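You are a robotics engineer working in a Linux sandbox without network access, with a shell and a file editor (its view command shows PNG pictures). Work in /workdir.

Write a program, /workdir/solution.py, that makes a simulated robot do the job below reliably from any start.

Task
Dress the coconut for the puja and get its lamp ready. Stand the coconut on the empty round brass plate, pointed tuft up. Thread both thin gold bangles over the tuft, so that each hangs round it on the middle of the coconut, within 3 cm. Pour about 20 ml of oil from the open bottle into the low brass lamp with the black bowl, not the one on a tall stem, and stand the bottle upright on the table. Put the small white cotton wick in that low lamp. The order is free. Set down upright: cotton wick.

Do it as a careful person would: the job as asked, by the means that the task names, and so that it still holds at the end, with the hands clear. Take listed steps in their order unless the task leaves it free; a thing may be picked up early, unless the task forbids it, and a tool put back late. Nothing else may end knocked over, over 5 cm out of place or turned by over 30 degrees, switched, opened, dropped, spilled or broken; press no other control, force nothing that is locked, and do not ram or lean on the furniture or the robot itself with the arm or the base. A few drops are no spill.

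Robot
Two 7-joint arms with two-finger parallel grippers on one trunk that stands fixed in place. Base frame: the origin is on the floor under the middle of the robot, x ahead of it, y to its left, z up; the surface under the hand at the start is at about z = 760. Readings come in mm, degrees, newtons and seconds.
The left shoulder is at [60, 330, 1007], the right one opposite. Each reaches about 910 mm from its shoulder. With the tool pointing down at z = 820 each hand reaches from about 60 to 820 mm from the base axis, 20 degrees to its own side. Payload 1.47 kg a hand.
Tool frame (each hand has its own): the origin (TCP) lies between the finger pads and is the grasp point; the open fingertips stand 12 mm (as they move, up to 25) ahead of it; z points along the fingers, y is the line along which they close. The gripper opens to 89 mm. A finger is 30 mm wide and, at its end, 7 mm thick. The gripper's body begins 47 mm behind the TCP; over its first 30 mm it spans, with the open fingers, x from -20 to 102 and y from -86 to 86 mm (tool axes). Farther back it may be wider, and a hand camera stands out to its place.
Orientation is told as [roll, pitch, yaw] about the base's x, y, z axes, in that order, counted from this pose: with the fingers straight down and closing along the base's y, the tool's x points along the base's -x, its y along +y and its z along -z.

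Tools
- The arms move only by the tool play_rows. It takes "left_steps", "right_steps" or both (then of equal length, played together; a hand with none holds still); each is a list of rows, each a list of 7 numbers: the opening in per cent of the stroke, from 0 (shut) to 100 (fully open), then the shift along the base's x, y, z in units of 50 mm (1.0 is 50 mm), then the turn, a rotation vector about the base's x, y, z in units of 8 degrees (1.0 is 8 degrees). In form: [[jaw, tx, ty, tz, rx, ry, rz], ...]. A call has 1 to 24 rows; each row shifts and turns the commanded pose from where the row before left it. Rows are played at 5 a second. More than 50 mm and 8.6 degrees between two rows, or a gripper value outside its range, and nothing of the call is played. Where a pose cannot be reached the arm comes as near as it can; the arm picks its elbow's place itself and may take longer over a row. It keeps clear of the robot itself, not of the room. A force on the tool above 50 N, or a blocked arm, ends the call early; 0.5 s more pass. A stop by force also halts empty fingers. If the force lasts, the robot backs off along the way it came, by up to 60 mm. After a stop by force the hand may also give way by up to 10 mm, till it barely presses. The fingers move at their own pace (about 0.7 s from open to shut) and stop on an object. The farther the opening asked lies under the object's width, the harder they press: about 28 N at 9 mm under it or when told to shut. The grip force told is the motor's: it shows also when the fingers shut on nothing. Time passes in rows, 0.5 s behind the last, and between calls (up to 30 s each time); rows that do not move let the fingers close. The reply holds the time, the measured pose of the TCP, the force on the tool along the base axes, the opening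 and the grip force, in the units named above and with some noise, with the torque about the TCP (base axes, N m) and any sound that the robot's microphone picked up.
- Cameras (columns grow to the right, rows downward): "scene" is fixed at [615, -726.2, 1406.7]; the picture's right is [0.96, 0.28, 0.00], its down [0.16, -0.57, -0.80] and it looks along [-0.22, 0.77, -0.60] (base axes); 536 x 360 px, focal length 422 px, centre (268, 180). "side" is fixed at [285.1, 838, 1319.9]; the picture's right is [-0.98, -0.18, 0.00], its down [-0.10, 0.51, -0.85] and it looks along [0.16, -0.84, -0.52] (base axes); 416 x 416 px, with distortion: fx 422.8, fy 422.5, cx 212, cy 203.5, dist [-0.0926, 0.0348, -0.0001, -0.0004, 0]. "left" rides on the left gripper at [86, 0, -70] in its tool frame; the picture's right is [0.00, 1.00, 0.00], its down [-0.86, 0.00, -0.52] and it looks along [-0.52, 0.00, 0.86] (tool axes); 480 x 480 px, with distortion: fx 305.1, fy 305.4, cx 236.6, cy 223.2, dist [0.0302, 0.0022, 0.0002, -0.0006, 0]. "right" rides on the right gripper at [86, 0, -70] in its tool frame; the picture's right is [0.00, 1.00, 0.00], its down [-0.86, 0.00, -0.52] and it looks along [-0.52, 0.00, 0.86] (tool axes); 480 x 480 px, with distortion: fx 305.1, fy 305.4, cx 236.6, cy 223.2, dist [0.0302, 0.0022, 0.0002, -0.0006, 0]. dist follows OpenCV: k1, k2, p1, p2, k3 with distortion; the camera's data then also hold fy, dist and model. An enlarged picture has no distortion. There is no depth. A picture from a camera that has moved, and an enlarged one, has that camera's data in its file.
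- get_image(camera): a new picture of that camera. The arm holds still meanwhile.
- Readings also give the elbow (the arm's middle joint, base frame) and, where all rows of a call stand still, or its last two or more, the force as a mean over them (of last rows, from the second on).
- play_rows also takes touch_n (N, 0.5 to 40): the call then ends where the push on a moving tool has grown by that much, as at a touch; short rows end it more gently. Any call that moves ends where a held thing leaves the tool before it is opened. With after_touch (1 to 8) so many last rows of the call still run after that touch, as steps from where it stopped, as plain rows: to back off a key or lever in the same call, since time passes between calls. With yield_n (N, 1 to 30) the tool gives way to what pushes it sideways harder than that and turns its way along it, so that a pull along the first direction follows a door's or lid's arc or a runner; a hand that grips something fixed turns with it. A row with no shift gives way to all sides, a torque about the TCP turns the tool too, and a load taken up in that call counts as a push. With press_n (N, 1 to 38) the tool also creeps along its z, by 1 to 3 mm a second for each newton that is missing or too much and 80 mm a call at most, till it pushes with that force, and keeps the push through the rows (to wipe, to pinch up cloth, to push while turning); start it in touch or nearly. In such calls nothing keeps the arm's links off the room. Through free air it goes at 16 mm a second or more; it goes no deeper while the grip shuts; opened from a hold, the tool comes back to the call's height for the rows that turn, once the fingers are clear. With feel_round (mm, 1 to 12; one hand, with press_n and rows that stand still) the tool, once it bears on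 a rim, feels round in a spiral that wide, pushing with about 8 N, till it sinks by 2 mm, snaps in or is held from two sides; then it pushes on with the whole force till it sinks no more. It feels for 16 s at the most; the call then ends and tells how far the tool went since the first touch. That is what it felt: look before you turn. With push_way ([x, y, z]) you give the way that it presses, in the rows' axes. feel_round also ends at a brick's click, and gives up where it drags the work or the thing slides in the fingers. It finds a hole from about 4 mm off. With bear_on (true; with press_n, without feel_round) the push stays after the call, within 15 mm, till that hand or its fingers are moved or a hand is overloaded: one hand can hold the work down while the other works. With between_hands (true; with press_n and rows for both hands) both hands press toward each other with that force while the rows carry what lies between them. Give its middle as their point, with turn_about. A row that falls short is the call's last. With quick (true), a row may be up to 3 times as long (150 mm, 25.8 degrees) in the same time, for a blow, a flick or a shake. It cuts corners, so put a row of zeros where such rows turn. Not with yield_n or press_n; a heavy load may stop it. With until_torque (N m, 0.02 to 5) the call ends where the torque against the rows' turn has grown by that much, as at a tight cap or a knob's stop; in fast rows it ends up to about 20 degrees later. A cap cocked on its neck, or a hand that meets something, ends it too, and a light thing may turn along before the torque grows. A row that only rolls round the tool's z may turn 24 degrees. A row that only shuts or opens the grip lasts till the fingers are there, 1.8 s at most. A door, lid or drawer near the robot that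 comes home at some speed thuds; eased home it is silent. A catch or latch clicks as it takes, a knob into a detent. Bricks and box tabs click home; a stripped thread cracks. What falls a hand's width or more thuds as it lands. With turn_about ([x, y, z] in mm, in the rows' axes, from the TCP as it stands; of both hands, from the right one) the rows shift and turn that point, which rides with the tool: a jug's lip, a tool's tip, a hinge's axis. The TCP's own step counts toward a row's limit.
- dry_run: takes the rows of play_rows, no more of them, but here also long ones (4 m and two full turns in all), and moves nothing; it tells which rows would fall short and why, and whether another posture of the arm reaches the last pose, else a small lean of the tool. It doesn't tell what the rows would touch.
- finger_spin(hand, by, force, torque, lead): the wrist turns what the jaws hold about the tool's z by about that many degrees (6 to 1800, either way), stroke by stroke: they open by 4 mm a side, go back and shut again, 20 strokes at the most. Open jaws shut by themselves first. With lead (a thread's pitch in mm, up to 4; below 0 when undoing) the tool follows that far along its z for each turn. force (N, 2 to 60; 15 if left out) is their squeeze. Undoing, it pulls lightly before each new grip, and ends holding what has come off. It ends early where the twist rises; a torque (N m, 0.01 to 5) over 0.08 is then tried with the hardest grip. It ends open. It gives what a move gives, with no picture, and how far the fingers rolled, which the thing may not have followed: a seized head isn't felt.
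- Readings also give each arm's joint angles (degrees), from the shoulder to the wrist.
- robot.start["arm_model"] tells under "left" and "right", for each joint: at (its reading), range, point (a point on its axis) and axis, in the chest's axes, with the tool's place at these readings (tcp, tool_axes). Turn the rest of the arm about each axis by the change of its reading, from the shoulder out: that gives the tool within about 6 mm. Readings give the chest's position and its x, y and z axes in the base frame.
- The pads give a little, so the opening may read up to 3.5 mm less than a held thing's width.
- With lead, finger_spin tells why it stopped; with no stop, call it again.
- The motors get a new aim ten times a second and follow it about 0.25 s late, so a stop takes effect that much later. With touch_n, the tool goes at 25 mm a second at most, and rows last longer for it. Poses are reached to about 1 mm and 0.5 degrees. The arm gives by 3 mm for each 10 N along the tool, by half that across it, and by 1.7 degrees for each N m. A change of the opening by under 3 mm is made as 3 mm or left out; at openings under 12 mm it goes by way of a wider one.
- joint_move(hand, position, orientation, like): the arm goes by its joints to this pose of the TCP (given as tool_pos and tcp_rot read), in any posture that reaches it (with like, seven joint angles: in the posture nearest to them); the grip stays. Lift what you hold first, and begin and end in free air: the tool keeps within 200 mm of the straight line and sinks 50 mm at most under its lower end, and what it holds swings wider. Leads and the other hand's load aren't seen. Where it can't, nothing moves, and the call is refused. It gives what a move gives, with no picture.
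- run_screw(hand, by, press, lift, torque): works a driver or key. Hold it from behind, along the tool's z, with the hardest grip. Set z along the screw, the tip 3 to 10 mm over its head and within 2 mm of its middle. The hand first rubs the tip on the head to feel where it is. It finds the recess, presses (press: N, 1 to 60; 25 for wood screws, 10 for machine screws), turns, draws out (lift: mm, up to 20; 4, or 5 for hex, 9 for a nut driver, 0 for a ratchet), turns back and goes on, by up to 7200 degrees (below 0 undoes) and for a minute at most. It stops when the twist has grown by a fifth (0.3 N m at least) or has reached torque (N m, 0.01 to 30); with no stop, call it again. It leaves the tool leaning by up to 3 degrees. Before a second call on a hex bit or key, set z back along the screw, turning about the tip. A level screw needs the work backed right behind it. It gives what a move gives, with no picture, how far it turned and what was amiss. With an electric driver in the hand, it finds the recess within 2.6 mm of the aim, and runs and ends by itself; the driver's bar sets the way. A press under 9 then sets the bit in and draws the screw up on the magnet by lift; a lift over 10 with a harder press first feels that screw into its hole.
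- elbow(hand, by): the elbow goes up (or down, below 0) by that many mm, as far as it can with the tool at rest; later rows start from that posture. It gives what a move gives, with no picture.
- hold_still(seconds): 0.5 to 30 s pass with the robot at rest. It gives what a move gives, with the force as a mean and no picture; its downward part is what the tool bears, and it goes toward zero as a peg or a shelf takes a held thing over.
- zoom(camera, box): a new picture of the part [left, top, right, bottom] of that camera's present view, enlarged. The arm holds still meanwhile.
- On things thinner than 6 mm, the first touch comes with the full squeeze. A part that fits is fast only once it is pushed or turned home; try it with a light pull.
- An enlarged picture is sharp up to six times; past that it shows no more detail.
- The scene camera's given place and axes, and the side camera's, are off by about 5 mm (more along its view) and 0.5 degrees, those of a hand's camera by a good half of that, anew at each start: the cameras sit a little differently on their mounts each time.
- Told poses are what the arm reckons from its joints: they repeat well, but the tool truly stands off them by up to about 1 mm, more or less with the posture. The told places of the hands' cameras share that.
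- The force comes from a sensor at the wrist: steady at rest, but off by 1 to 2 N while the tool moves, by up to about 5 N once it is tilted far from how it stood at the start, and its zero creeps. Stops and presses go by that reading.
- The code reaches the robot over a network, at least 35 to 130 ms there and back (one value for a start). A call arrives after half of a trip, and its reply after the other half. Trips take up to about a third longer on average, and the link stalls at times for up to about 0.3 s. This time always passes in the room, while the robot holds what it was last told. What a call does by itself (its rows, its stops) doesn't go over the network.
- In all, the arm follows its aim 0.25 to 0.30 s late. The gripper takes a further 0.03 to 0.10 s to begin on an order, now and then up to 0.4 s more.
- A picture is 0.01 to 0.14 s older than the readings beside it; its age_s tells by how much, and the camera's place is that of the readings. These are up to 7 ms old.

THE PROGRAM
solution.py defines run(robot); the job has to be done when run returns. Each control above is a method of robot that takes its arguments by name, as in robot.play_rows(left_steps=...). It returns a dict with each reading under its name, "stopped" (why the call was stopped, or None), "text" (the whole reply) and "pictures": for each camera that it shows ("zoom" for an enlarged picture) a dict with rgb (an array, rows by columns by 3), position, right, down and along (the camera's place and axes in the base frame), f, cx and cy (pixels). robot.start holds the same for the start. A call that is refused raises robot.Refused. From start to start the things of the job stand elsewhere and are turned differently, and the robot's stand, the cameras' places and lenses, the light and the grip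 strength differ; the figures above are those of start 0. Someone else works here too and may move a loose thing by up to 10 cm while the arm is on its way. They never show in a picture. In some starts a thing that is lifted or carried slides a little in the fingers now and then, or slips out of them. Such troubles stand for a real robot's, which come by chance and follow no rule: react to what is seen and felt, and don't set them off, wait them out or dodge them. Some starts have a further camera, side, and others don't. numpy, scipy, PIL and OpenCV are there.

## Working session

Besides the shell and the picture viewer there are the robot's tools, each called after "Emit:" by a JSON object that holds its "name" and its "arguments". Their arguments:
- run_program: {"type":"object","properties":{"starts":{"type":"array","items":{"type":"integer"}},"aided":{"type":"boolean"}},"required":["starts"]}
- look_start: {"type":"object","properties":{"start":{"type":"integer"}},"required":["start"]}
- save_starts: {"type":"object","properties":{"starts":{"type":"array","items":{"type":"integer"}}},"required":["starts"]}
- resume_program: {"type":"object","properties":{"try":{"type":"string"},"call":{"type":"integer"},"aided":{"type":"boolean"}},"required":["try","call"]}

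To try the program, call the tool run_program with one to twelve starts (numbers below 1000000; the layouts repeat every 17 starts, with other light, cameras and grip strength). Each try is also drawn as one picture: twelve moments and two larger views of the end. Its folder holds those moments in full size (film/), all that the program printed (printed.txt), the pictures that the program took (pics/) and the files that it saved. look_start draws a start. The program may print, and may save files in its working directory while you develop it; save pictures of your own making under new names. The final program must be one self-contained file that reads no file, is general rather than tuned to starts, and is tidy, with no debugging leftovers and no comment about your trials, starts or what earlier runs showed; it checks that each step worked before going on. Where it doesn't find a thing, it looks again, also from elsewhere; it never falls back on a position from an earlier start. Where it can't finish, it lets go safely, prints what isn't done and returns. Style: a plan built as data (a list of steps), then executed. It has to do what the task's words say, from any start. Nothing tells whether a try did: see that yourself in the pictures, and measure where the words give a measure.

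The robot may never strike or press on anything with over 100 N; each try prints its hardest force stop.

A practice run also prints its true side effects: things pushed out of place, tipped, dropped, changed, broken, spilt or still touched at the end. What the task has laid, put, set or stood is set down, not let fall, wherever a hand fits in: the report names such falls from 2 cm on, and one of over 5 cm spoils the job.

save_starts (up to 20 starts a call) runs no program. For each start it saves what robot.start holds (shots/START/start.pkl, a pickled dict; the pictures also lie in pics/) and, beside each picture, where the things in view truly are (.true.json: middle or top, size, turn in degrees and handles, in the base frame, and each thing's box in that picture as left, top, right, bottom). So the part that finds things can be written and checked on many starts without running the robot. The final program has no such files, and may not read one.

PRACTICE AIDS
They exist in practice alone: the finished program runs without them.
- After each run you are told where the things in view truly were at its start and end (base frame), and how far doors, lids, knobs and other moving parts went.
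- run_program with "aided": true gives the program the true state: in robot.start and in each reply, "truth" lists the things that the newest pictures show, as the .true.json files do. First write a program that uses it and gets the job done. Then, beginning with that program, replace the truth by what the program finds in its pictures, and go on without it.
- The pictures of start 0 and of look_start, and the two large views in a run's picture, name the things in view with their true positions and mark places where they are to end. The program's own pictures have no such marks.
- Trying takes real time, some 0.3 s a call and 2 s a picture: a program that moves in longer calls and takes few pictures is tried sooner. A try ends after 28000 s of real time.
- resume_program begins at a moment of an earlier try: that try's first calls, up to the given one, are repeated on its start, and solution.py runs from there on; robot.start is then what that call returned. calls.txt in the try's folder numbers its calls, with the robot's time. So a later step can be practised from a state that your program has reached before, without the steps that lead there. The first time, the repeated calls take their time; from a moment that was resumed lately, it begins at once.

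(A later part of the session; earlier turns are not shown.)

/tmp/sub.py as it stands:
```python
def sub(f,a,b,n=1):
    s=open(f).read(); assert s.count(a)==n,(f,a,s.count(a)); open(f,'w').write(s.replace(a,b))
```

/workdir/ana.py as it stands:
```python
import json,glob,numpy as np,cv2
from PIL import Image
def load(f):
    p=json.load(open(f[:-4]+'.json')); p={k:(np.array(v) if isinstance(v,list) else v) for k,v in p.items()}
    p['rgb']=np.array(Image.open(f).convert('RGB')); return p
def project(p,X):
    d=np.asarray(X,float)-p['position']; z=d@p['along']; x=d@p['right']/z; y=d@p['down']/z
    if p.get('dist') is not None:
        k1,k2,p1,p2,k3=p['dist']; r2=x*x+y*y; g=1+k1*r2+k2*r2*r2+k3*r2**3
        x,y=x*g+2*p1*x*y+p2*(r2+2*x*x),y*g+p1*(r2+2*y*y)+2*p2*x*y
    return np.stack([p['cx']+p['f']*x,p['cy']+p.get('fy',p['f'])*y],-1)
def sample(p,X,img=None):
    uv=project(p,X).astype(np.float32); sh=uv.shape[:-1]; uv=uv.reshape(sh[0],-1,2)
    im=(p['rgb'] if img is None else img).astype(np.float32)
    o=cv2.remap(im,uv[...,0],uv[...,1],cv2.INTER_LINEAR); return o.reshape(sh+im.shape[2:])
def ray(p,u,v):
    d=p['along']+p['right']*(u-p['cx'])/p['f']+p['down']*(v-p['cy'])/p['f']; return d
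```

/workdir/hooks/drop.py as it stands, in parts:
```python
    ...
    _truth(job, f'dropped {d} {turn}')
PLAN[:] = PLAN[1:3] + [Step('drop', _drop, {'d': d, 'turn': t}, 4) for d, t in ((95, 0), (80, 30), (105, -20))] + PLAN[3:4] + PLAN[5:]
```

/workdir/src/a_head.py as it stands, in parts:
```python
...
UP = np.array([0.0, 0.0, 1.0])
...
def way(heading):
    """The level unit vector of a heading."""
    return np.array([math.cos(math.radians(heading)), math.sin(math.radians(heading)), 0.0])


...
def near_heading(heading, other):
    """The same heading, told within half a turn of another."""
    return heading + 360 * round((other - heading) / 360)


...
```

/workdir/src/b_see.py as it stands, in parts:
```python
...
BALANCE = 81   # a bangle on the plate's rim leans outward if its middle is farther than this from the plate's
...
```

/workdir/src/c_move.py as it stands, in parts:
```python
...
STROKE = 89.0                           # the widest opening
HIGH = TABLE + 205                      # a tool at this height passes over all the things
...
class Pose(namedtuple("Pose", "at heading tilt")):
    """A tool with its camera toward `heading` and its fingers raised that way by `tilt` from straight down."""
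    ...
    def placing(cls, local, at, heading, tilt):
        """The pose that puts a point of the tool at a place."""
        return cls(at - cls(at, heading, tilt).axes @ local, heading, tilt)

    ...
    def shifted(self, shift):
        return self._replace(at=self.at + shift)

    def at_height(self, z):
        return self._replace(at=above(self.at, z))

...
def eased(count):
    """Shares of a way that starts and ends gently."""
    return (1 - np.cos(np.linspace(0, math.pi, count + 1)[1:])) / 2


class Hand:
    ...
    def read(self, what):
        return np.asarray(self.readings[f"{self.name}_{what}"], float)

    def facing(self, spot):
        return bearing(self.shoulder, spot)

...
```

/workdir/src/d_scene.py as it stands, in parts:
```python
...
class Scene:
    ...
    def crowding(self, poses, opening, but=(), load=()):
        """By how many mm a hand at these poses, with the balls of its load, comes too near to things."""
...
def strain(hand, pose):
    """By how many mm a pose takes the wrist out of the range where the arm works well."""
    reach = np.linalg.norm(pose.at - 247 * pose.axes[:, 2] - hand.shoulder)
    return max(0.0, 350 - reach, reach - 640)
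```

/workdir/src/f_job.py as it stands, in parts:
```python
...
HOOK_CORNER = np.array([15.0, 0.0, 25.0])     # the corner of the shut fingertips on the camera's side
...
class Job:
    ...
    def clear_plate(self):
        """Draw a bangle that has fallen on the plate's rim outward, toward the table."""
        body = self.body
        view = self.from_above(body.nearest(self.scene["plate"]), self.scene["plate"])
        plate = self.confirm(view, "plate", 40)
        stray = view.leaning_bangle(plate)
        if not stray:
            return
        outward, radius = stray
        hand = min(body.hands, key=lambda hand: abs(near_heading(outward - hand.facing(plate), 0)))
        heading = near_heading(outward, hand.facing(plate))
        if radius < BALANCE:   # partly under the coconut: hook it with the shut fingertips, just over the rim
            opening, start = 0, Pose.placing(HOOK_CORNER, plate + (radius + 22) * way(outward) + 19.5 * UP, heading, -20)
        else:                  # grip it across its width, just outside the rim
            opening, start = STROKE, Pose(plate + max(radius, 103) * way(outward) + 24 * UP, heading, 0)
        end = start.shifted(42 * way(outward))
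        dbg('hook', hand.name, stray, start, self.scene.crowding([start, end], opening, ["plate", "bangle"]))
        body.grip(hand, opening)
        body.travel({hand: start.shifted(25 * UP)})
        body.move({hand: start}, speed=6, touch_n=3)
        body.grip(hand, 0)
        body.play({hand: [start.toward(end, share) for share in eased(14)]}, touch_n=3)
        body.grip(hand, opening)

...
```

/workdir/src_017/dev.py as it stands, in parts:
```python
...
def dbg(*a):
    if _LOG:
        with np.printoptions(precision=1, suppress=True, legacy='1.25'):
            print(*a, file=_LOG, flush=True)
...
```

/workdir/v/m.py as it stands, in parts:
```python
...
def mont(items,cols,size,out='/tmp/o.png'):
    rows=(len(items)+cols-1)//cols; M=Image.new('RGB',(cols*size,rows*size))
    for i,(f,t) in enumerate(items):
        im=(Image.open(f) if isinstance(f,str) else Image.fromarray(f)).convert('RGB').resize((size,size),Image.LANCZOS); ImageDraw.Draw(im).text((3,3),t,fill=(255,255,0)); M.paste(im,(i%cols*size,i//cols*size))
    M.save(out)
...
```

```bash
cd /workdir && for s in 44 62; do echo "== $s"; grep -A7 -E '^hook .*tilt=-20' runs/019_start$s/log.txt | cut -c1-200 | head -26; done; echo == 103; grep -A14 -E '^hook' runs/019_start103/log.txt | cut -c1-330 | head -24; tail -8 runs/019_start103/log.txt | cut -c1-400
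```

```text
== 44
hook left (204.0, 68.0) Pose(at=array([469.8, -56.4, 808.1]), heading=-156.0, tilt=-20) 2.780436037096763
    #167 t243.0 1 l [373.5, 335.6, 1142.1] F [0.0, -0.3, -0.6] w 0.0 J [-24, -63, 12, 147, 22, 61, -20]
    #168 t248.4 24 l [448.5, 30.9, 1004.2] F [0.2, -0.2, -0.7] w 0.0 J [12, 4, 29, 106, -10, 72, -76] r [501.4, -349.2, 1007.4] F [-0.1, -0.4, -0.5] w 88.7 J [-122, 37, 123, 134, -25, 50, -18]
    #169 t251.2 11 l [469.9, -56.7, 965.1] F [0.3, -0.4, -0.5] w 0.0 J [21, 16, 33, 102, -32, 63, -89] r [501.8, -437.1, 1007.2] F [-0.2, -0.2, -0.2] w 88.7 J [-124, 40, 115, 129, -27, 54, -28]
    #170 t253.6 9 l [470.2, -56.4, 833.1] F [0.1, -0.3, -0.7] w 0.0 J [22, 28, 30, 109, -45, 50, -77] r [501.8, -437.0, 1007.1] F [-0.1, -0.3, -0.4] w 88.7 J [-124, 40, 115, 129, -27, 54, -28]
    #171 t255.7 7 l [469.5, -57.1, 807.3] F [0.2, -0.6, -0.5] w 0.0 J [23, 30, 29, 110, -47, 47, -74]
    #172 t256.5 1 l [469.7, -57.1, 807.7] F [0.1, -0.4, -0.4] w 0.0 J [23, 30, 29, 110, -47, 47, -74]
    #173 t259.9 14 l [431.5, -73.9, 807.9] F [0.0, -0.4, -0.5] w 0.0 J [26, 29, 30, 112, -47, 48, -70]
--
hook left (207.0, 64.0) Pose(at=array([475.3, -58.5, 808.1]), heading=-153.0, tilt=-20) 6.726395446112448
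    #199 t297.0 1 l [373.8, 324.7, 1141.7] F [0.5, -0.1, -0.4] w 0.0 J [-15, -62, 9, 147, 15, 58, -11]
    #200 t302.4 24 l [452.3, 26.4, 1004.7] F [0.4, -0.3, -0.7] w 0.0 J [22, 5, 20, 105, -9, 72, -74] r [498.4, -352.3, 1007.5] F [-0.1, -0.6, -0.3] w 88.7 J [-121, 40, 122, 135, -29, 52, -15]
    #201 t305.3 11 l [475.4, -59.3, 964.0] F [0.0, 0.0, -0.4] w 0.0 J [29, 17, 24, 100, -30, 64, -88] r [497.6, -438.5, 1008.0] F [-0.2, -0.5, -0.2] w 88.7 J [-123, 44, 115, 130, -31, 56, -25]
    #202 t307.7 9 l [475.9, -59.4, 832.2] F [0.2, 0.0, -0.4] w 0.0 J [31, 27, 20, 107, -39, 49, -78] r [497.6, -438.3, 1007.9] F [-0.3, -0.7, -0.2] w 88.7 J [-123, 44, 115, 130, -31, 56, -25]
    #203 t309.7 7 l [475.2, -59.3, 807.5] F [0.3, -0.1, -0.6] w 0.0 J [32, 30, 19, 108, -41, 46, -75]
    #204 t310.5 1 l [475.3, -59.1, 807.5] F [0.3, -0.1, -0.5] w 0.0 J [32, 30, 19, 108, -41, 46, -75]
    #205 t314.0 14 l [438.4, -77.7, 807.4] F [0.4, -0.2, -0.4] w 0.0 J [35, 29, 20, 109, -41, 48, -71]
--
hook left (210.0, 66.0) Pose(at=array([475.1, -63.2, 808.1]), heading=-150.0, tilt=-20) 4.8757899028029215
    #231 t351.9 1 l [373.9, 325.5, 1141.7] F [0.1, -0.4, -0.3] w 0.0 J [-7, -62, 4, 147, 7, 57, -5]
    #232 t357.3 24 l [454.5, 13.8, 998.9] F [0.0, -0.2, -0.3] w 0.0 J [33, 7, 10, 103, -10, 72, -74] r [497.0, -364.8, 1007.1] F [0.1, -0.5, -0.4] w 88.7 J [-122, 41, 121, 134, -29, 52, -17]
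    #233 t359.9 10 l [475.1, -62.9, 964.7] F [-0.3, -0.1, -0.3] w 0.0 J [38, 17, 14, 98, -27, 64, -87] r [497.8, -441.8, 1007.7] F [-0.3, -0.8, -0.5] w 88.7 J [-123, 44, 115, 129, -31, 56, -25]
    #234 t362.3 9 l [475.3, -63.0, 832.1] F [-0.1, -0.1, -0.5] w 0.0 J [39, 27, 12, 106, -34, 48, -77] r [497.8, -441.7, 1007.6] F [-0.3, -0.7, -0.4] w 88.7 J [-123, 44, 115, 129, -31, 56, -25]
    #235 t364.4 7 l [475.5, -62.8, 807.4] F [-0.1, -0.2, -0.2] w 0.0 J [39, 30, 11, 106, -36, 46, -76]
    #236 t365.2 1 l [475.5, -62.9, 807.6] F [-0.1, 0.0, -0.4] w 0.0 J [39, 30, 11, 106, -36, 46, -76]
    #237 t368.6 14 l [439.1, -84.6, 807.2] F [-0.1, 0.1, -0.2] w 0.0 J [42, 29, 12, 108, -36, 48, -71]
== 62
hook right (169.0, 64.0) Pose(at=array([520.5,  47.9, 808.1]), heading=169.0, tilt=-20) 13.902078991966953
    #214 t340.7 1 r [372.3, -314.1, 1142.7] F [0.6, -0.4, -0.1] w 0.0 J [-126, 70, 159, 144, -45, 76, 41]
    #215 t346.2 24 l [548.2, 319.1, 1008.0] F [-0.5, -0.3, 0.7] w 88.3 J [-101, -65, 65, 122, 77, 91, -78] r [475.6, -58.7, 1018.0] F [0.4, -0.9, -0.1] w 0.0 J [-38, 41, 97, 101, -44, 88, -54]
    #216 t349.7 14 l [548.3, 428.1, 1007.9] F [-0.8, -0.1, 0.6] w 88.3 J [-116, -57, 69, 118, 73, 90, -89] r [519.1, 49.7, 965.6] F [0.3, -0.7, -0.1] w 0.0 J [-14, 46, 83, 97, -67, 79, -89]
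    #217 t352.2 9 l [548.2, 428.1, 1007.9] F [-0.7, -0.2, 0.5] w 88.3 J [-116, -57, 69, 118, 73, 90, -89] r [519.1, 49.9, 833.6] F [0.0, -0.7, -0.2] w 0.0 J [-11, 55, 72, 104, -79, 69, -80]
    #218 t354.3 7 r [519.1, 49.9, 808.3] F [0.1, -0.7, -0.3] w 0.0 J [-10, 57, 70, 104, -82, 68, -78]
    #219 t355.2 1 r [519.2, 49.8, 808.6] F [0.1, -0.7, -0.3] w 0.0 J [-10, 57, 70, 104, -82, 68, -78]
    #220 t358.7 14 r [477.8, 57.5, 808.5] F [0.1, -0.9, -0.1] w 0.0 J [-10, 55, 71, 110, -81, 68, -73]
--
hook right (170.0, 64.0) Pose(at=array([520.3,  47. , 808.1]), heading=170.0, tilt=-20) 13.56287925361373
    #244 t398.9 1 r [373.4, -315.3, 1142.1] F [0.4, -0.5, -0.3] w 0.0 J [-120, 73, 157, 144, -49, 80, 45]
    #245 t404.4 24 l [547.6, 318.6, 1007.1] F [-0.8, -0.4, 0.5] w 88.3 J [-108, -78, 60, 121, 86, 105, -79] r [476.7, -60.3, 1017.5] F [1.2, -0.2, -0.1] w 0.0 J [-36, 49, 101, 100, -50, 93, -51]
    #246 t407.9 14 l [547.8, 426.9, 1007.5] F [-1.0, -0.3, 0.5] w 88.3 J [-123, -72, 64, 117, 84, 105, -91] r [520.7, 47.9, 964.4] F [0.6, -0.4, -0.7] w 0.0 J [-15, 53, 88, 96, -73, 85, -90]
    #247 t410.4 9 l [547.7, 426.9, 1007.4] F [-1.0, -0.2, 0.5] w 88.3 J [-123, -72, 64, 117, 84, 105, -91] r [519.9, 47.7, 831.7] F [0.5, -0.1, -0.2] w 0.0 J [-13, 61, 77, 104, -84, 75, -81]
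    #248 t412.5 7 r [520.2, 47.9, 806.9] F [0.5, -0.1, -0.7] w 0.0 J [-12, 63, 75, 104, -86, 73, -80]
    #249 t413.4 1 r [520.2, 47.9, 807.2] F [0.5, -0.2, -0.9] w 0.0 J [-12, 63, 75, 104, -86, 73, -80]
    #250 t416.9 14 r [479.0, 55.0, 807.1] F [0.3, -0.4, -0.2] w 0.0 J [-12, 61, 76, 110, -86, 73, -74]
--
hook right (169.0, 66.0) Pose(at=array([518.1,  48.2, 808.1]), heading=169.0, tilt=-20) 11.41603710174369
    #273 t455.3 1 r [373.8, -313.7, 1141.4] F [0.1, -0.9, -0.2] w 0.0 J [-113, 75, 156, 143, -53, 85, 48]
    #274 t461.0 24 l [547.4, 319.4, 1007.2] F [-0.7, -0.3, 0.5] w 88.3 J [-110, -80, 59, 121, 87, 107, -79] r [474.4, -58.5, 1017.7] F [0.2, -0.4, -0.3] w 0.0 J [-35, 54, 104, 100, -54, 97, -48]
    #275 t464.5 14 l [547.6, 428.9, 1006.6] F [-0.9, -0.5, 0.4] w 88.3 J [-125, -74, 63, 117, 85, 108, -91] r [518.6, 50.1, 963.4] F [0.4, -1.0, -0.2] w 0.0 J [-14, 58, 92, 96, -77, 89, -87]
    #276 t467.1 9 l [547.6, 428.8, 1006.6] F [-0.8, -0.5, 0.3] w 88.3 J [-125, -74, 63, 117, 85, 108, -91] r [517.8, 47.9, 833.5] F [0.3, -0.4, -0.2] w 0.0 J [-14, 65, 81, 104, -88, 79, -79]
    #277 t469.2 7 r [517.6, 48.3, 808.2] F [0.4, -1.0, -0.2] w 0.0 J [-13, 67, 79, 104, -90, 78, -78]
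    #278 t470.1 1 r [517.5, 48.3, 808.2] F [0.3, -1.0, -0.6] w 0.0 J [-13, 67, 79, 104, -90, 78, -78]
    #279 t473.6 14 r [476.0, 55.7, 809.0] F [0.1, -1.0, -0.3] w 0.0 J [-13, 66, 80, 110, -90, 79, -73]
== 103
hook right (109.0, 66.0) Pose(at=array([520.2, 109.5, 808.1]), heading=109.0, tilt=-20) 0.0
    #116 t169.5 1 r [373.9, -329.4, 1142.8] F [0.3, 0.3, -0.5] w 0.0 J [-130, 71, 158, 144, -44, 74, 37]
    #117 t175.0 24 l [499.4, 483.4, 1008.6] F [0.5, -0.7, 1.1] w 88.8 J [-44, -11, 15, 125, 26, 57, -74] r [518.7, 102.4, 969.0] F [0.0, 0.0, 0.3] w 0.0 J [30, 54, 50, 47, -52, 105, -46]
    #118 t176.0 2 l [499.6, 489.6, 1008.6] F [0.7, -0.7, 0.8] w 88.8 J [-44, -10, 15, 125, 26, 57, -74] r [521.2, 108.5, 965.0] F [0.8, 0.0, -0.3] w 0.0 J [32, 56, 49, 43, -54, 106, -48]
    #119 t178.5 9 l [499.5, 489.4, 1008.4] F [0.6, -0.5, 0.8] w 88.8 J [-44, -10, 15, 125, 26, 57, -74] r [520.8, 108.7, 833.4] F [0.4, 0.3, -0.2] w 0.0 J [25, 61, 50, 61, -56, 91, -39]
    #120 t180.5 7 r [520.6, 108.4, 808.5] F [0.3, 0.2, 0.0] w 0.0 J [24, 62, 49, 63, -57, 88, -38]
    #121 t181.4 1 r [520.8, 108.4, 808.7] F [0.3, 0.0, 0.0] w 0.0 J [24, 62, 49, 63, -57, 88, -38]
    #122 t184.8 14 r [507.1, 148.2, 808.5] F [0.3, 0.1, -0.2] w 0.0 J [34, 67, 47, 50, -56, 92, -40]
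    #123 t185.7 1 r [507.3, 148.3, 808.7] F [0.3, 0.2, -0.1] w 0.0 J [34, 67, 47, 50, -56, 92, -40]
    #124 t188.1 9 r [505.4, 147.5, 937.5] F [0.1, 0.2, -0.6] w 0.0 J [46, 66, 41, 22, -53, 109, -52] right hand out of reach, approached as far as the arm can: row 7 (row 7: the arm is stretched; short by 10.0 mm and 0.0 degrees)
SETBACK drop a pose is out of reach
    #125 t189.6 2 r [503.9, 145.5, 959.3] F [0.4, 0.1, -0.5] w 0.0 J [46, 64, 38, 23, -50, 110, -52] right hand out of reach, approached as far as the arm can: row 2 (row 2: the arm is stretched; short by 7.0 mm and 0.0 degrees)
SETBACK drop a pose is out of reach
    #126 t190.5 1 r [501.6, 143.9, 964.6] F [0.4, 0.0, -0.1] w 0.0 J [46, 63, 38, 24, -50, 110, -52]
    #127 t196.0 24 l [375.1, 282.8, 1140.1] F [0.9, -0.5, 1.0] w 88.8 J [-39, -71, 25, 144, 39, 70, -26] r [373.0, -275.2, 1139.0] F [0.4, 0.0, -0.2] w 0.0 J [-27, -67, 22, 145, 31, 65, -18]
--
hook right (109.0, 72.0) Pose(at=array([518.2, 115.1, 808.1]), heading=109.0, tilt=-20) 0.0
    #135 t205.1 1 r [373.9, -330.1, 1142.6] F [0.6, 0.2, 0.0] w 0.0 J [-29, -65, 15, 146, 27, 63, -23]
    #136 t210.6 24 l [499.3, 488.6, 1008.2] F [0.8, -0.6, 1.0] w 88.8 J [-62, -12, 32, 125, 31, 58, -78] r [517.2, 107.3, 968.3] F [0.8, 0.0, 0.1] w 0.0 J [34, 53, 41, 45, -45, 103, -48]
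    #137 t211.6 2 l [498.8, 494.9, 1008.2] F [0.7, -0.6, 1.0] w 88.8 J [-63, -11, 32, 124, 30, 59, -78] r [518.5, 114.7, 965.7] F [0.5, 0.0, -0.3] w 0.0 J [36, 55, 40, 41, -46, 104, -50]
    #138 t214.1 9 l [498.8, 494.7, 1008.3] F [0.7, -0.4, 1.0] w 88.8 J [-63, -11, 32, 124, 30, 59, -78] r [517.9, 114.5, 833.3] F [0.5, 0.1, -0.1] w 0.0 J [29, 58, 41, 61, -49, 88, -41]
    #139 t216.2 7 r [518.2, 114.4, 808.6] F [0.2, -0.1, 0.0] w 0.0 J [29, 60, 40, 62, -50, 85, -40]
    #140 t217.0 1 r [518.2, 114.6, 809.0] F [0.2, 0.0, -0.2] w 0.0 J [29, 60, 40, 62, -50, 85, -40]
    #141 t220.5 14 r [504.9, 154.1, 808.7] F [0.5, 0.2, -0.2] w 0.0 J [38, 66, 38, 48, -49, 90, -41]
    #238 t389.4 3 r [506.8, 148.0, 926.3] F [0.6, 0.3, -0.2] w 0.0 J [46, 60, 26, 34, -38, 102, -51] right hand out of reach, approached as far as the arm can: row 1 (row 1: the arm would meet the other arm; short by 10.0 mm and 0.0 degrees)
SETBACK see that the bottle still stands a pose is out of reach
    #239 t390.2 3 r [506.8, 148.0, 926.3] F [0.6, 0.3, -0.2] w 0.0 J [46, 60, 26, 34, -38, 102, -51] right hand out of reach, approached as far as the arm can: row 1 (row 1: the arm would meet the other arm; short by 10.0 mm and 0.0 degrees)
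SETBACK take the hands clear a pose is out of reach
    #240 t391.1 3 r [506.8, 148.0, 926.3] F [0.7, 0.2, -0.1] w 0.0 J [46, 60, 26, 34, -38, 102, -51] right hand out of reach, approached as far as the arm can: row 1 (row 1: the arm would meet the other arm; short by 10.0 mm and 0.0 degrees)
SETBACK take the hands clear a pose is out of reach
    #241 t391.9 3 r [506.8, 148.0, 926.3] F [0.6, 0.3, -0.2] w 0.0 J [46, 60, 26, 34, -38, 102, -51] right hand out of reach, approached as far as the arm can: row 1 (row 1: the arm would meet the other arm; short by 10.0 mm and 0.0 degrees)
SETBACK take the hands clear a pose is out of reach
```

```bash
cd /workdir && cat v/sub.py && python3 - <<'E'
import sys; sys.path.insert(0,'v')
from sub import sub
old=open('src/f_job.py').read()
a=old.index("        outward, radius = stray\n"); b=old.index("        dbg('hook'")
sub('src/f_job.py', old[a:b], '''        outward, radius = stray
        if radius < BALANCE:   # partly under the coconut: hook it with the shut fingertips, just over the rim
            corner = plate + (radius + 22) * way(outward) + 19.5 * UP
            opening, start = 0, Pose.placing(HOOK_CORNER, corner, outward, -20)
        else:                  # grip it across its width, just outside the rim
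            opening, start = STROKE, Pose(plate + max(radius, 103) * way(outward) + 24 * UP, outward, 0)
        hand = min(body.hands, key=lambda hand: strain(hand, start.at_height(HIGH))
                   + (near_heading(outward - hand.facing(plate), 0) / 25) ** 2)
        start = start._replace(heading=near_heading(outward, hand.facing(plate)))
        end = min((start.shifted(start.axes @ (38, aside, 0)) for aside in (0, -15, 15, -30, 30)),
                  key=lambda end: round(self.scene.crowding([end], opening, ["plate", "bangle", "coconut"]) / 8))
''')
sub('src/f_job.py', "eased(14)]}, touch_n=3)", "eased(14)]}, touch_n=4)")
h=open('hooks/drop.py').read().replace("((95, 0), (80, 30), (105, -20))","((105, -20), (108, 20), (104, 0))")
open('hooks/drop.py','w').write(h)
E
python3 build.py hooks/drop.py; python3 -c "
import pickle;s=pickle.load(open('shots/0/start.pkl','rb'));print([j['range'] for j in s['arm_model']['left']['joints']] if 'joints' in s['arm_model']['left'] else s['arm_model']['left'])"
```

```text
def sub(f,a,b,n=1):
    s=open(f).read(); assert s.count(a)==n,(f,a,s.count(a)); open(f,'w').write(s.replace(a,b))
1193 lines
{'at': [98.99, -32.66, -58.15, 97.49, -27.73, 99.85, -139.7], 'range': [[-175.0, 175.0], [-116.0, 118.0], [-175.0, 175.0], [-3.0, 181.0], [-175.0, 175.0], [-95.0, 178.0], [-175.0, 175.0]], 'point': [[60.0, 330.0, 0.0], [60.0, 330.0, 0.0], [84.7, 486.2, 246.7], [125.1, 456.2, 261.6], [396.9, 273.5, 388.3], [396.9, 273.5, 388.3], [455.0, 224.3, 291.4]], 'axis': [[0.0, 0.0, -1.0], [0.9877, -0.1563, 0.0], [-0.0843, -0.5331, -0.8419], [0.633, 0.6238, -0.4584], [-0.752, 0.6362, -0.1726], [0.6459, 0.7634, -0.0001], [-0.0011, 0.0011, 1.0]], 'slides': [False, False, False, False, False, False, False], 'tcp': [455.2, 224.1, 141.6], 'tool_axes':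 [[-1.0, -0.0011, -0.0011], [-0.0011, 1.0, -0.0011], [0.0011, -0.0011, -1.0]]}
```

Emit:
{"name": "run_program", "arguments": {"starts": [103,44,62,47], "aided": true}}

```text
start 103: the program ran to its end; ended at 504 s after 307 calls; force stops 0; side effects: bangle was dropped, not set down; picture: runs/020_start103/film.png
truly, at the start (base frame, mm): coconut middle [580.0, 383.0, 838.0], turned 89.0 degrees; brass flower plate middle [545.0, 30.0, 769.0], turned -90.0 degrees; gold bangle middle [473.0, 240.0, 762.0], turned -89.0 degrees; gold bangle middle [487.0, -137.0, 762.0], turned 12.0 degrees; lamp oil bottle middle [481.0, -489.0, 834.0], turned 22.0 degrees; low brass lamp middle [647.0, -263.0, 781.0], turned 90.0 degrees; puja table top [770.0, 50.0, 760.0], turned -90.0 degrees; cotton wick middle [569.0, 515.0, 774.0], turned -169.0 degrees; kubera lamp top [641.0, -263.0, 782.0], turned 90.0 degrees; cash box lock middle [702.0, 605.0, 826.0], turned to 0.0 degrees (shut 0.0, open 90.0)
truly, at the end (base frame, mm): coconut middle [546.0, 29.0, 842.0], turned 88.0 degrees; brass flower plate middle [545.0, 30.0, 769.0], turned -90.0 degrees; gold bangle middle [545.0, 33.0, 879.0], turned -116.0 degrees; gold bangle middle [548.0, 27.0, 874.0], turned 24.0 degrees; lamp oil bottle middle [481.0, -489.0, 834.0], turned 22.0 degrees; low brass lamp middle [647.0, -263.0, 781.0], turned 90.0 degrees; puja table top [770.0, 50.0, 760.0], turned -90.0 degrees; cotton wick middle [569.0, 515.0, 774.0], turned -169.0 degrees; kubera lamp top [641.0, -263.0, 782.0], turned 90.0 degrees
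truly, parts that move: cash box lock turns from 0 (shut) to 90 (open) degrees: 0 at the start, 0 to 0 on the way, 0 at the end; rubber key tag turns from 0 (shut) to 100 (open) degrees: -0 at the start, -0 to -0 on the way, -0 at the end; large split ring turns from 0 (shut) to 110 (open) degrees: -0 at the start, -0 to -0 on the way, -0 at the end; medallion turns from 0 (shut) to 100 (open) degrees: 0 at the start, 0 to 0 on the way, 0 at the end; cash box lid turns from 0 (shut) to 105 (open) degrees: -0 at the start, -0 to -0 on the way, -0 at the end
drop: could not find the bangle
drop: could not find the bangle
All steps are done.

start 44: the program ran to its end; ended at 566 s after 396 calls; force stops 0; side effects: bangle was dropped, not set down; picture: runs/020_start44/film.png
truly, at the start (base frame, mm): coconut middle [571.0, 185.0, 838.0], turned 4.0 degrees; brass flower plate middle [545.0, -20.0, 769.0], turned -90.0 degrees; gold bangle middle [435.0, 140.0, 762.0], turned 30.0 degrees; gold bangle middle [473.0, -179.0, 762.0], turned 19.0 degrees; lamp oil bottle middle [541.0, -448.0, 834.0], turned -106.0 degrees; low brass lamp middle [561.0, -342.0, 781.0], turned 151.0 degrees; puja table top [770.0, 0.0, 760.0], turned -90.0 degrees; cotton wick middle [499.0, 328.0, 774.0], turned 13.0 degrees; kubera lamp top [558.0, -347.0, 782.0], turned 151.0 degrees; rose petal middle [699.0, 347.0, 766.0], turned 66.0 degrees
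truly, at the end (base frame, mm): coconut middle [547.0, -19.0, 842.0], turned 2.0 degrees; brass flower plate middle [545.0, -20.0, 769.0], turned -90.0 degrees; gold bangle middle [525.0, 41.0, 796.0], turned 14.0 degrees; gold bangle middle [546.0, -20.0, 874.0], turned 33.0 degrees; lamp oil bottle middle [541.0, -448.0, 834.0], turned -106.0 degrees; low brass lamp middle [561.0, -342.0, 781.0], turned 151.0 degrees; puja table top [770.0, 0.0, 760.0], turned -90.0 degrees; cotton wick middle [499.0, 328.0, 774.0], turned 13.0 degrees; kubera lamp top [558.0, -347.0, 782.0], turned 151.0 degrees
truly, parts that move: rubber key tag turns from 0 (shut) to 100 (open) degrees: -0 at the start, -0 to -0 on the way, -0 at the end; large split ring turns from 0 (shut) to 110 (open) degrees: -0 at the start, -0 to -0 on the way, -0 at the end; medallion turns from 0 (shut) to 100 (open) degrees: 0 at the start, 0 to 0 on the way, 0 at the end; cash box lock turns from 0 (shut) to 90 (open) degrees: 0 at the start, 0 to 0 on the way, 0 at the end; cash box lid turns from 0 (shut) to 105 (open) degrees: -0 at the start, -0 to -0 on the way, -0 at the end
drop: could not find the bangle
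drop: could not find the bangle
drop: could not find the bangle
drop: could not find the bangle
drop: could not find the bangle
drop: could not find the bangle
drop: could not find the bangle
drop: could not find the bangle
thread the second bangle: could not find the bangle
thread the second bangle: could not find the bangle
thread the second bangle: could not find the bangle
thread the second bangle: could not find the bangle
thread the second bangle: could not find the bangle
thread the second bangle: could not find the bangle
Not done: drop; drop; thread the second bangle

start 62: the program ran to its end; ended at 369 s after 223 calls; force stops 0; side effects: bangle on the floor; bangle was dropped, not set down; bangle was dropped, not set down; picture: runs/020_start62/film.png
truly, at the start (base frame, mm): coconut middle [581.0, 327.0, 838.0], turned 166.0 degrees; brass flower plate middle [595.0, 30.0, 769.0], turned -90.0 degrees; gold bangle middle [447.0, 241.0, 762.0], turned 25.0 degrees; gold bangle middle [456.0, -187.0, 762.0], turned -52.0 degrees; lamp oil bottle middle [622.0, -279.0, 834.0], turned 44.0 degrees; low brass lamp middle [562.0, -141.0, 781.0], turned -173.0 degrees; puja table top [820.0, 50.0, 760.0], turned -90.0 degrees; cotton wick middle [646.0, 421.0, 774.0], turned -119.0 degrees; kubera lamp top [563.0, -147.0, 782.0], turned -173.0 degrees
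truly, at the end (base frame, mm): coconut middle [586.0, 401.0, 838.0], turned 169.0 degrees; brass flower plate middle [595.0, 30.0, 769.0], turned -90.0 degrees; gold bangle middle [504.0, 299.0, 762.0], turned 69.0 degrees; gold bangle middle [227.0, 291.0, 2.0], turned -97.0 degrees; lamp oil bottle middle [622.0, -279.0, 834.0], turned 44.0 degrees; low brass lamp middle [562.0, -141.0, 781.0], turned -173.0 degrees; puja table top [820.0, 50.0, 760.0], turned -90.0 degrees; cotton wick middle [646.0, 421.0, 774.0], turned -119.0 degrees; kubera lamp top [563.0, -147.0, 782.0], turned -173.0 degrees
truly, parts that move: rubber key tag turns from 0 (shut) to 100 (open) degrees: -0 at the start, -0 to -0 on the way, -0 at the end; large split ring turns from 0 (shut) to 110 (open) degrees: -0 at the start, -0 to -0 on the way, -0 at the end; medallion turns from 0 (shut) to 100 (open) degrees: 0 at the start, 0 to 0 on the way, 0 at the end; cash box lock turns from 0 (shut) to 90 (open) degrees: 0 at the start, 0 to 0 on the way, 0 at the end
stand the coconut on the plate: the coconut is not where it was
stand the coconut on the plate: the coconut is not upright
stand the coconut on the plate: the coconut is not upright
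stand the coconut on the plate: the coconut is not upright
stand the coconut on the plate: the coconut is not upright
stand the coconut on the plate: the coconut is not upright
stand the coconut on the plate: the coconut is not upright
stand the coconut on the plate: the coconut is not upright
thread the first bangle: a pose is out of reach
thread the first bangle: a pose is out of reach
thread the first bangle: a pose is out of reach
thread the first bangle: a pose is out of reach
thread the first bangle: a pose is out of reach
thread the first bangle: a pose is out of reach
drop: stopped in row 12 (right hand): the held thing left the tool; the commanded pose is now the measured one
thread the second bangle: the coconut is not upright
thread the second bangle: the coconut is not upright
thread the second bangle: the coconut is not upright
thread the second bangle: the coconut is not upright
thread the second bangle: the coconut is not upright
thread the second bangle: the coconut is not upright
see that the coconut is still on the plate: the coconut is not upright
see that the coconut is still on the plate: the coconut is not upright
see that the coconut is still on the plate: the coconut is not upright
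Not done: stand the coconut on the plate; thread the first bangle; thread the second bangle; see that the coconut is still on the plate

start 47: the program ran to its end; ended at 394 s after 258 calls; force stops 0; side effects: bangle was dropped, not set down; picture: runs/020_start47/film.png
truly, at the start (base frame, mm): coconut middle [580.0, 150.0, 838.0], turned -90.0 degrees; brass flower plate middle [545.0, -20.0, 769.0], turned -90.0 degrees; gold bangle middle [395.0, 114.0, 762.0], turned -146.0 degrees; gold bangle middle [440.0, -212.0, 762.0], turned -42.0 degrees; lamp oil bottle middle [510.0, -372.0, 834.0], turned 174.0 degrees; low brass lamp middle [562.0, -199.0, 781.0], turned 65.0 degrees; puja table top [770.0, 0.0, 760.0], turned -90.0 degrees; cotton wick middle [505.0, 306.0, 774.0], turned -20.0 degrees; kubera lamp top [557.0, -196.0, 782.0], turned 65.0 degrees
truly, at the end (base frame, mm): coconut middle [544.0, -18.0, 842.0], turned -93.0 degrees; brass flower plate middle [545.0, -20.0, 769.0], turned -90.0 degrees; gold bangle middle [544.0, -17.0, 877.0], turned -70.0 degrees; gold bangle middle [544.0, -18.0, 873.0], turned -27.0 degrees; lamp oil bottle middle [510.0, -372.0, 834.0], turned 174.0 degrees; low brass lamp middle [562.0, -199.0, 781.0], turned 65.0 degrees; puja table top [770.0, 0.0, 760.0], turned -90.0 degrees; cotton wick middle [505.0, 306.0, 774.0], turned -20.0 degrees; kubera lamp top [557.0, -196.0, 782.0], turned 65.0 degrees
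truly, parts that move: rubber key tag turns from 0 (shut) to 100 (open) degrees: -0 at the start, -0 to -0 on the way, -0 at the end; large split ring turns from 0 (shut) to 110 (open) degrees: -0 at the start, -0 to -0 on the way, -0 at the end; medallion turns from 0 (shut) to 100 (open) degrees: 0 at the start, 0 to 0 on the way, 0 at the end; cash box lock turns from 0 (shut) to 90 (open) degrees: 0 at the start, 0 to 0 on the way, 0 at the end; cash box lid turns from 0 (shut) to 105 (open) degrees: -0 at the start, -0 to -0 on the way, -0 at the end
drop: could not find the bangle
All steps are done.
```

```bash
cd /workdir && grep -vE '^(plate|lamp|bottle|bangle|wick|edge|coconut) ' runs/020_start62/log.txt | cut -c1-260 | sed -n 1,62p; for s in 103 44 47; do echo "== $s"; grep -E '^(TRUTH.* left|hook|seat)' runs/020_start$s/log.txt | sed -E "s/\('oconut[^)]*\), \(' plate[^)]*\), //" | cut -c1-170 | uniq | head -22; done
```

```text
    #1 t5.4 24 l [359.9, 256.8, 1139.7] F [-0.1, -0.1, 0.2] w 88.8 J [25, -48, -16, 132, 6, 76, -46] r [373.7, -227.1, 1118.2] F [-0.1, -0.1, 0.0] w 88.8 J [22, -44, -11, 135, 10, 70, -47]
    #2 t9.2 15 l [373.2, 279.3, 1142.5] F [-0.1, 0.2, 0.1] w 88.8 J [-1, -61, 9, 147, 5, 57, 4] r [374.2, -280.2, 1142.8] F [0.0, -0.1, 0.6] w 88.8 J [-4, -61, 10, 147, 8, 57, 2]
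     #3 get_image left
     #4 get_image right
    #5 t13.3 11 l [549.6, 63.7, 1008.1] F [0.0, 0.2, 0.4] w 88.8 J [5, 1, 23, 117, 0, 40, 0] r [373.6, -315.0, 1142.5] F [0.1, -0.3, 0.0] w 88.8 J [-5, -62, 5, 147, 6, 57, -3]
     #6 zoom left
confirm plate [597.  39. 760.] [Sighting(score=0.8926286697387695, at=array([599.,  33., 760.]))]
    #7 t16.5 10 l [535.6, 332.6, 1008.5] F [0.1, -0.1, 0.2] w 88.8 J [-8, -15, 7, 134, 3, 39, -2]
     #8 zoom left
confirm coconut [589.5 333.  760. ] [Sighting(score=0.8715778589248657, at=array([583., 331., 760.]))]
spokes 2.8823586
    #9 t19.1 8 l [373.2, 280.1, 1142.8] F [0.2, 0.3, 0.2] w 88.8 J [-3, -61, 10, 147, 7, 57, 3] r [373.3, -279.2, 1142.6] F [0.0, 0.0, 0.0] w 88.8 J [-4, -61, 10, 147, 8, 57, 2]
unfolded left Pose(at=array([ 480.4,  200. , 1080.2]), heading=-90.04261275222859, tilt=51.90023402725388) [  -3.5   -9.3   -3.9  120.4   51.4   82.4 -111. ] 22.2 None
unfolded right Pose(at=array([ 480.4, -199.5, 1079.8]), heading=89.97890843871757, tilt=52.10005826179395) [  -4.1   -9.2   -3.3  120.3   51.6   82.5 -111. ] 25.3 None
cradle [(50, 65.1), (60, 48.0), (70, 40.6), (80, 55.5), (90, 66.0), (100, 59.8), (110, 39.7), (120, 53.5), (130, 70.0)]
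dry {}
    #13 t29.5 17 l [614.0, 398.7, 964.8] F [-0.5, -0.3, 0.2] w 88.8 J [-21, 55, -5, 43, 41, 120, -132] r [550.9, 263.0, 964.9] F [-0.2, -0.1, 0.3] w 88.8 J [43, 36, 11, 88, 47, 8, -60]
    #14 t30.4 1 l [614.1, 398.6, 961.0] F [-0.6, -0.4, 0.2] w 88.8 J [-21, 55, -5, 44, 41, 120, -132] r [550.7, 263.0, 960.8] F [-0.6, -0.2, 0.6] w 88.8 J [42, 37, 12, 88, 47, 8, -61]
     #15 get_image left
     #16 get_image right
SETBACK stand the coconut on the plate the coconut is not where it was
    #17 t31.7 1 l [614.0, 398.8, 964.7] F [-0.6, -0.5, 0.0] w 88.8 J [-21, 55, -5, 43, 41, 120, -132] r [551.2, 262.7, 965.3] F [-0.3, -0.2, 0.5] w 88.8 J [43, 36, 12, 88, 47, 8, -60]
    #18 t37.2 24 l [373.9, 280.1, 1141.9] F [-0.2, 0.1, 0.2] w 88.8 J [-31, -69, 22, 145, 34, 66, -20] r [373.1, -278.4, 1141.2] F [0.0, -0.1, 0.4] w 88.8 J [41, -62, -13, 145, -33, 66, 36]
    #19 t38.1 1 l [373.2, 279.2, 1141.7] F [0.0, 0.0, 0.3] w 88.8 J [-31, -69, 23, 145, 34, 66, -20] r [372.8, -280.2, 1142.5] F [-0.1, -0.5, -0.1] w 88.8 J [41, -62, -14, 145, -33, 66, 36]
     #20 get_image left
     #21 get_image right
    #22 t42.2 11 l [549.1, 64.4, 1007.8] F [0.0, -0.2, 0.2] w 88.8 J [-66, -16, 90, 117, 24, 43, -17] r [372.6, -316.1, 1142.8] F [0.0, -0.1, 0.3] w 88.8 J [39, -66, -17, 145, -34, 67, 32]
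     #23 zoom left
confirm plate [597.  39. 760.] [Sighting(score=0.8896839618682861, at=array([599. ,  32.5, 760. ]))]
    #24 t45.7 12 l [533.9, 389.0, 1008.4] F [0.2, 0.0, 0.1] w 88.8 J [-61, -23, 50, 132, 27, 44, -20]
     #25 zoom left
confirm coconut [588. 396. 760.] [Sighting(score=0.8054745197296143, at=array([586. , 396.5, 760. ]))]
spokes 0.86022794
SETBACK stand the coconut on the plate the coconut is not upright
    #26 t48.5 9 l [372.5, 280.0, 1142.4] F [0.0, 0.2, 0.1] w 88.8 J [-36, -71, 24, 144, 38, 69, -23] r [372.5, -279.9, 1142.2] F [0.3, -0.5, 0.1] w 88.8 J [40, -62, -13, 145, -32, 66, 36]
     #27 get_image left
     #28 get_image right
    #29 t52.4 11 l [548.6, 63.8, 1008.7] F [-0.2, -0.4, 0.0] w 88.8 J [-67, -25, 87, 115, 38, 48, -26] r [372.7, -315.5, 1142.3] F [-0.3, -0.4, 0.4] w 88.8 J [40, -66, -17, 145, -35, 67, 32]
     #30 zoom left
confirm plate [597.  39. 760.] [Sighting(score=0.8764123320579529, at=array([599.,  33., 760.]))]
    #31 t56.0 12 l [533.5, 388.9, 1008.4] F [-0.1, -0.1, 0.4] w 88.8 J [-71, -28, 57, 131, 36, 48, -26]
     #32 zoom left
confirm coconut [588. 396. 760.] [Sighting(score=0.8110028505325317, at=array([586. , 396.5, 760. ]))]
spokes 0.8614211
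SETBACK stand the coconut on the plate the coconut is not upright
    #33 t58.8 9 l [372.2, 279.6, 1142.7] F [-0.2, -0.2, 0.3] w 88.8 J [-42, -73, 25, 144, 42, 72, -27] r [372.4, -279.6, 1142.8] F [0.3, -0.3, 0.6] w 88.8 J [40, -62, -13, 145, -33, 66, 36]
     #34 get_image left
     #35 get_image right
    #36 t62.8 11 l [548.2, 63.5, 1008.6] F [0.0, 0.2, 0.3] w 88.8 J [-70, -37, 84, 114, 50, 56, -33] r [373.1, -315.4, 1142.4] F [-0.1, -0.4, 0.1] w 88.8 J [39, -66, -17, 145, -34, 67, 32]
     #37 zoom left
confirm plate [597.  39. 760.] [Sighting(score=0.8905799984931946, at=array([599. ,  32.5, 760. ]))]
    #38 t66.3 12 l [532.0, 388.0, 1008.1] F [-0.4, 0.0, 0.3] w 88.8 J [-79, -36, 62, 130, 45, 53, -33]
     #39 zoom left
confirm coconut [586.5 394.5 760. ] [Sighting(score=0.808578610420227, at=array([586. , 396.5, 760. ]))]
spokes 0.87315035
SETBACK stand the coconut on the plate the coconut is not upright
    #40 t69.1 9 l [371.8, 279.5, 1142.6] F [0.0, 0.2, 0.3] w 88.8 J [-48, -76, 26, 143, 46, 77, -31] r [372.5, -279.7, 1142.4] F [-0.1, -0.6, 0.1] w 88.8 J [40, -62, -13, 145, -32, 66, 36]
     #41 get_image left
     #42 get_image right
    #43 t73.1 11 l [548.6, 63.6, 1008.5] F [-0.3, 0.3, 0.7] w 88.8 J [-72, -46, 80, 113, 60, 63, -38] r [372.6, -315.4, 1142.2] F [-0.3, -0.5, 0.5] w 88.8 J [39, -66, -17, 145, -34, 67, 32]
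     #44 zoom left
confirm plate [597.  39. 760.] [Sighting(score=0.8806194067001343, at=array([599.,  33., 760.]))]
== 103
seat [548.5  27.  894.2]
TRUTH dropped 105 -20 left [('bangle', [545.0, 102.0, 776.0], 19), ('bangle', [548.0, 27.0, 874.0], 7)]
hook left (90.0, 70.0) Pose(at=array([547. , 118. , 808.1]), heading=90.0, tilt=-20) 0.0
TRUTH cleared left [('bangle', [548.0, 121.0, 775.0], 25), ('bangle', [548.0, 27.0, 874.0], 7)]
hook left (88.0, 88.0) Pose(at=array([550.6, 134.9, 784. ]), heading=88.0, tilt=0) 2.5334335399688896
TRUTH cleared left [('bangle', [552.0, 156.0, 762.0], 0), ('bangle', [548.0, 27.0, 874.0], 7)]
TRUTH dropped 108 20 left [('bangle', [519.0, 97.0, 776.0], 19), ('bangle', [548.0, 27.0, 874.0], 7)]
hook left (111.0, 70.0) Pose(at=array([516. , 112.2, 808.1]), heading=111.0, tilt=-20) 0.0
TRUTH cleared left [('bangle', [514.0, 119.0, 774.0], 24), ('bangle', [548.0, 27.0, 874.0], 7)]
hook left (109.0, 92.0) Pose(at=array([513.5, 128.9, 784. ]), heading=109.0, tilt=0) 3.354712414731104
TRUTH cleared left [('bangle', [506.0, 154.0, 762.0], 0), ('bangle', [548.0, 27.0, 874.0], 7)]
TRUTH dropped 104 0 left [('bangle', [518.0, 119.0, 775.0], 24), ('bangle', [548.0, 27.0, 874.0], 7)]
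hook left (106.0, 90.0) Pose(at=array([518.6, 131. , 784. ]), heading=106.0, tilt=0) 3.1025421804894506
seat [547.7  30.7 896.6]
== 44
seat [547.8 -20.  891.6]
TRUTH dropped 105 -20 left [('bangle', [525.0, 41.0, 796.0], 108), ('bangle', [546.0, -20.0, 874.0], 2)]
TRUTH cleared left [('bangle', [525.0, 41.0, 796.0], 108), ('bangle', [546.0, -20.0, 874.0], 2)]
== 47
seat [544.6 -16.6 891.3]
TRUTH dropped 105 -20 left [('bangle', [514.0, 38.0, 775.0], 16), ('bangle', [544.0, -17.0, 873.0], 2)]
hook right (117.0, 66.0) Pose(at=array([508.6,  54.5, 808.1]), heading=117.0, tilt=-20) 10.559276955539026
TRUTH cleared left [('bangle', [501.0, 64.0, 774.0], 23), ('bangle', [544.0, -17.0, 873.0], 2)]
hook right (117.0, 96.0) Pose(at=array([498.7,  72.8, 784. ]), heading=117.0, tilt=0) 13.390159310042144
TRUTH cleared left [('bangle', [487.0, 96.0, 762.0], 0), ('bangle', [544.0, -17.0, 873.0], 2)]
TRUTH dropped 108 20 left [('bangle', [449.0, 91.0, 762.0], 0), ('bangle', [544.0, -17.0, 873.0], 2)]
TRUTH dropped 104 0 left [('bangle', [480.0, 47.0, 775.0], 23), ('bangle', [544.0, -17.0, 873.0], 2)]
hook right (135.0, 94.0) Pose(at=array([473.2,  54.3, 784. ]), heading=135.0, tilt=0) 13.845697556444403
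seat [545.1 -18.3 895.6]
```

```bash
cd /workdir && ls runs/020_start62/pics | head -40 | tr '\n' ' '; cat v/m.py; cat v/rep.py; grep -B3 -m2 'SETBACK thread the first bangle a pose' runs/020_start62/log.txt | cut -c1-400
```

```text
000_left.json 000_left.png 000_right.json 000_right.png 000_scene.json 000_scene.png 000_side.json 000_side.png 004_left.json 004_left.png 005_right.json 005_right.png 008_zoom.json 008_zoom.png 010_zoom.json 010_zoom.png 020_left.json 020_left.png 021_right.json 021_right.png 026_left.json 026_left.png 027_right.json 027_right.png 030_zoom.json 030_zoom.png 032_zoom.json 032_zoom.png 035_left.json 035_left.png 036_right.json 036_right.png 038_zoom.json 038_zoom.png 041_zoom.json 041_zoom.png 043_left.json 043_left.png 044_right.json 044_right.png import sys; sys.path.insert(0,'/workdir'); sys.path.insert(0,'/workdir/v')
from rep import pairs
from PIL import Image, ImageDraw
import glob
def mont(items,cols,size,out='/tmp/o.png'):
    rows=(len(items)+cols-1)//cols; M=Image.new('RGB',(cols*size,rows*size))
    for i,(f,t) in enumerate(items):
        im=(Image.open(f) if isinstance(f,str) else Image.fromarray(f)).convert('RGB').resize((size,size),Image.LANCZOS); ImageDraw.Draw(im).text((3,3),t,fill=(255,255,0)); M.paste(im,(i%cols*size,i//cols*size))
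    M.save(out)
if __name__=='__main__':
    items=[]
    for run in sorted(glob.glob('runs/'+sys.argv[1])):
        for f,l in pairs(run,sys.argv[2]):
            if len(sys.argv)<6 or sys.argv[5] in l: items.append((f,run[-3:]+' '+f.split('/')[-1][:3]))
    mont(items[:30],int(sys.argv[3]),int(sys.argv[4])); print(len(items))
import glob,re,sys,numpy as np
from ana import load
def pairs(run,prefix):
    """(picture file, log line) for log lines that start with prefix"""
    files=sorted((f for f in glob.glob(run+'/pics/*.png') if '/000_' not in f),key=lambda f:int(f.split('/')[-1].split('_')[0])); k=-1
    for l in open(run+'/log.txt'):
        if re.match(r'\s+#\d+ (zoom|get_image)',l): k+=1
        if l.startswith(prefix) and k<len(files): yield files[k],l.strip()
wick []
edge 410.0
    #72 t117.2 24 l [373.4, 702.3, 1142.1] F [-0.2, 0.3, 0.4] w 88.8 J [-94, -15, 26, 112, 43, 71, -78] r [536.8, 289.0, 1021.6] F [-0.3, -0.3, 0.3] w 88.8 J [54, 62, -7, 22, 5, 73, 3] right hand out of reach, approached as far as the arm can: row 20 (row 20: the arm is stretched; short by 23.0 mm and 2.0 degrees)
SETBACK thread the first bangle a pose is out of reach
--
wick [(0.62, [646.0, -276.0])]
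edge 410.0
    #76 t128.3 24 l [373.1, 702.9, 1142.1] F [-0.3, 0.0, 0.5] w 88.8 J [-95, -15, 27, 112, 43, 72, -79] r [538.3, 288.5, 1020.7] F [-0.6, 0.2, 0.3] w 88.8 J [54, 60, -5, 24, 3, 72, 4] right hand out of reach, approached as far as the arm can: row 20 (row 20: the arm is stretched; short by 23.0 mm and 2.0 degrees)
SETBACK thread the first bangle a pose is out of reach
```

```bash
cd /workdir && python3 - <<'E'
import sys; sys.path.insert(0,'v')
from m import mont
p='runs/020_start62/pics/'
mont([(p+f+'.png',f) for f in ('010_zoom','032_zoom','020_left','021_right','026_left','027_right')],3,480)
E
cat ana.py
```

```text
import json,glob,numpy as np,cv2
from PIL import Image
def load(f):
    p=json.load(open(f[:-4]+'.json')); p={k:(np.array(v) if isinstance(v,list) else v) for k,v in p.items()}
    p['rgb']=np.array(Image.open(f).convert('RGB')); return p
def project(p,X):
    d=np.asarray(X,float)-p['position']; z=d@p['along']; x=d@p['right']/z; y=d@p['down']/z
    if p.get('dist') is not None:
        k1,k2,p1,p2,k3=p['dist']; r2=x*x+y*y; g=1+k1*r2+k2*r2*r2+k3*r2**3
        x,y=x*g+2*p1*x*y+p2*(r2+2*x*x),y*g+p1*(r2+2*y*y)+2*p2*x*y
    return np.stack([p['cx']+p['f']*x,p['cy']+p.get('fy',p['f'])*y],-1)
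def sample(p,X,img=None):
    uv=project(p,X).astype(np.float32); sh=uv.shape[:-1]; uv=uv.reshape(sh[0],-1,2)
    im=(p['rgb'] if img is None else img).astype(np.float32)
    o=cv2.remap(im,uv[...,0],uv[...,1],cv2.INTER_LINEAR); return o.reshape(sh+im.shape[2:])
def ray(p,u,v):
    d=p['along']+p['right']*(u-p['cx'])/p['f']+p['down']*(v-p['cy'])/p['f']; return d
```

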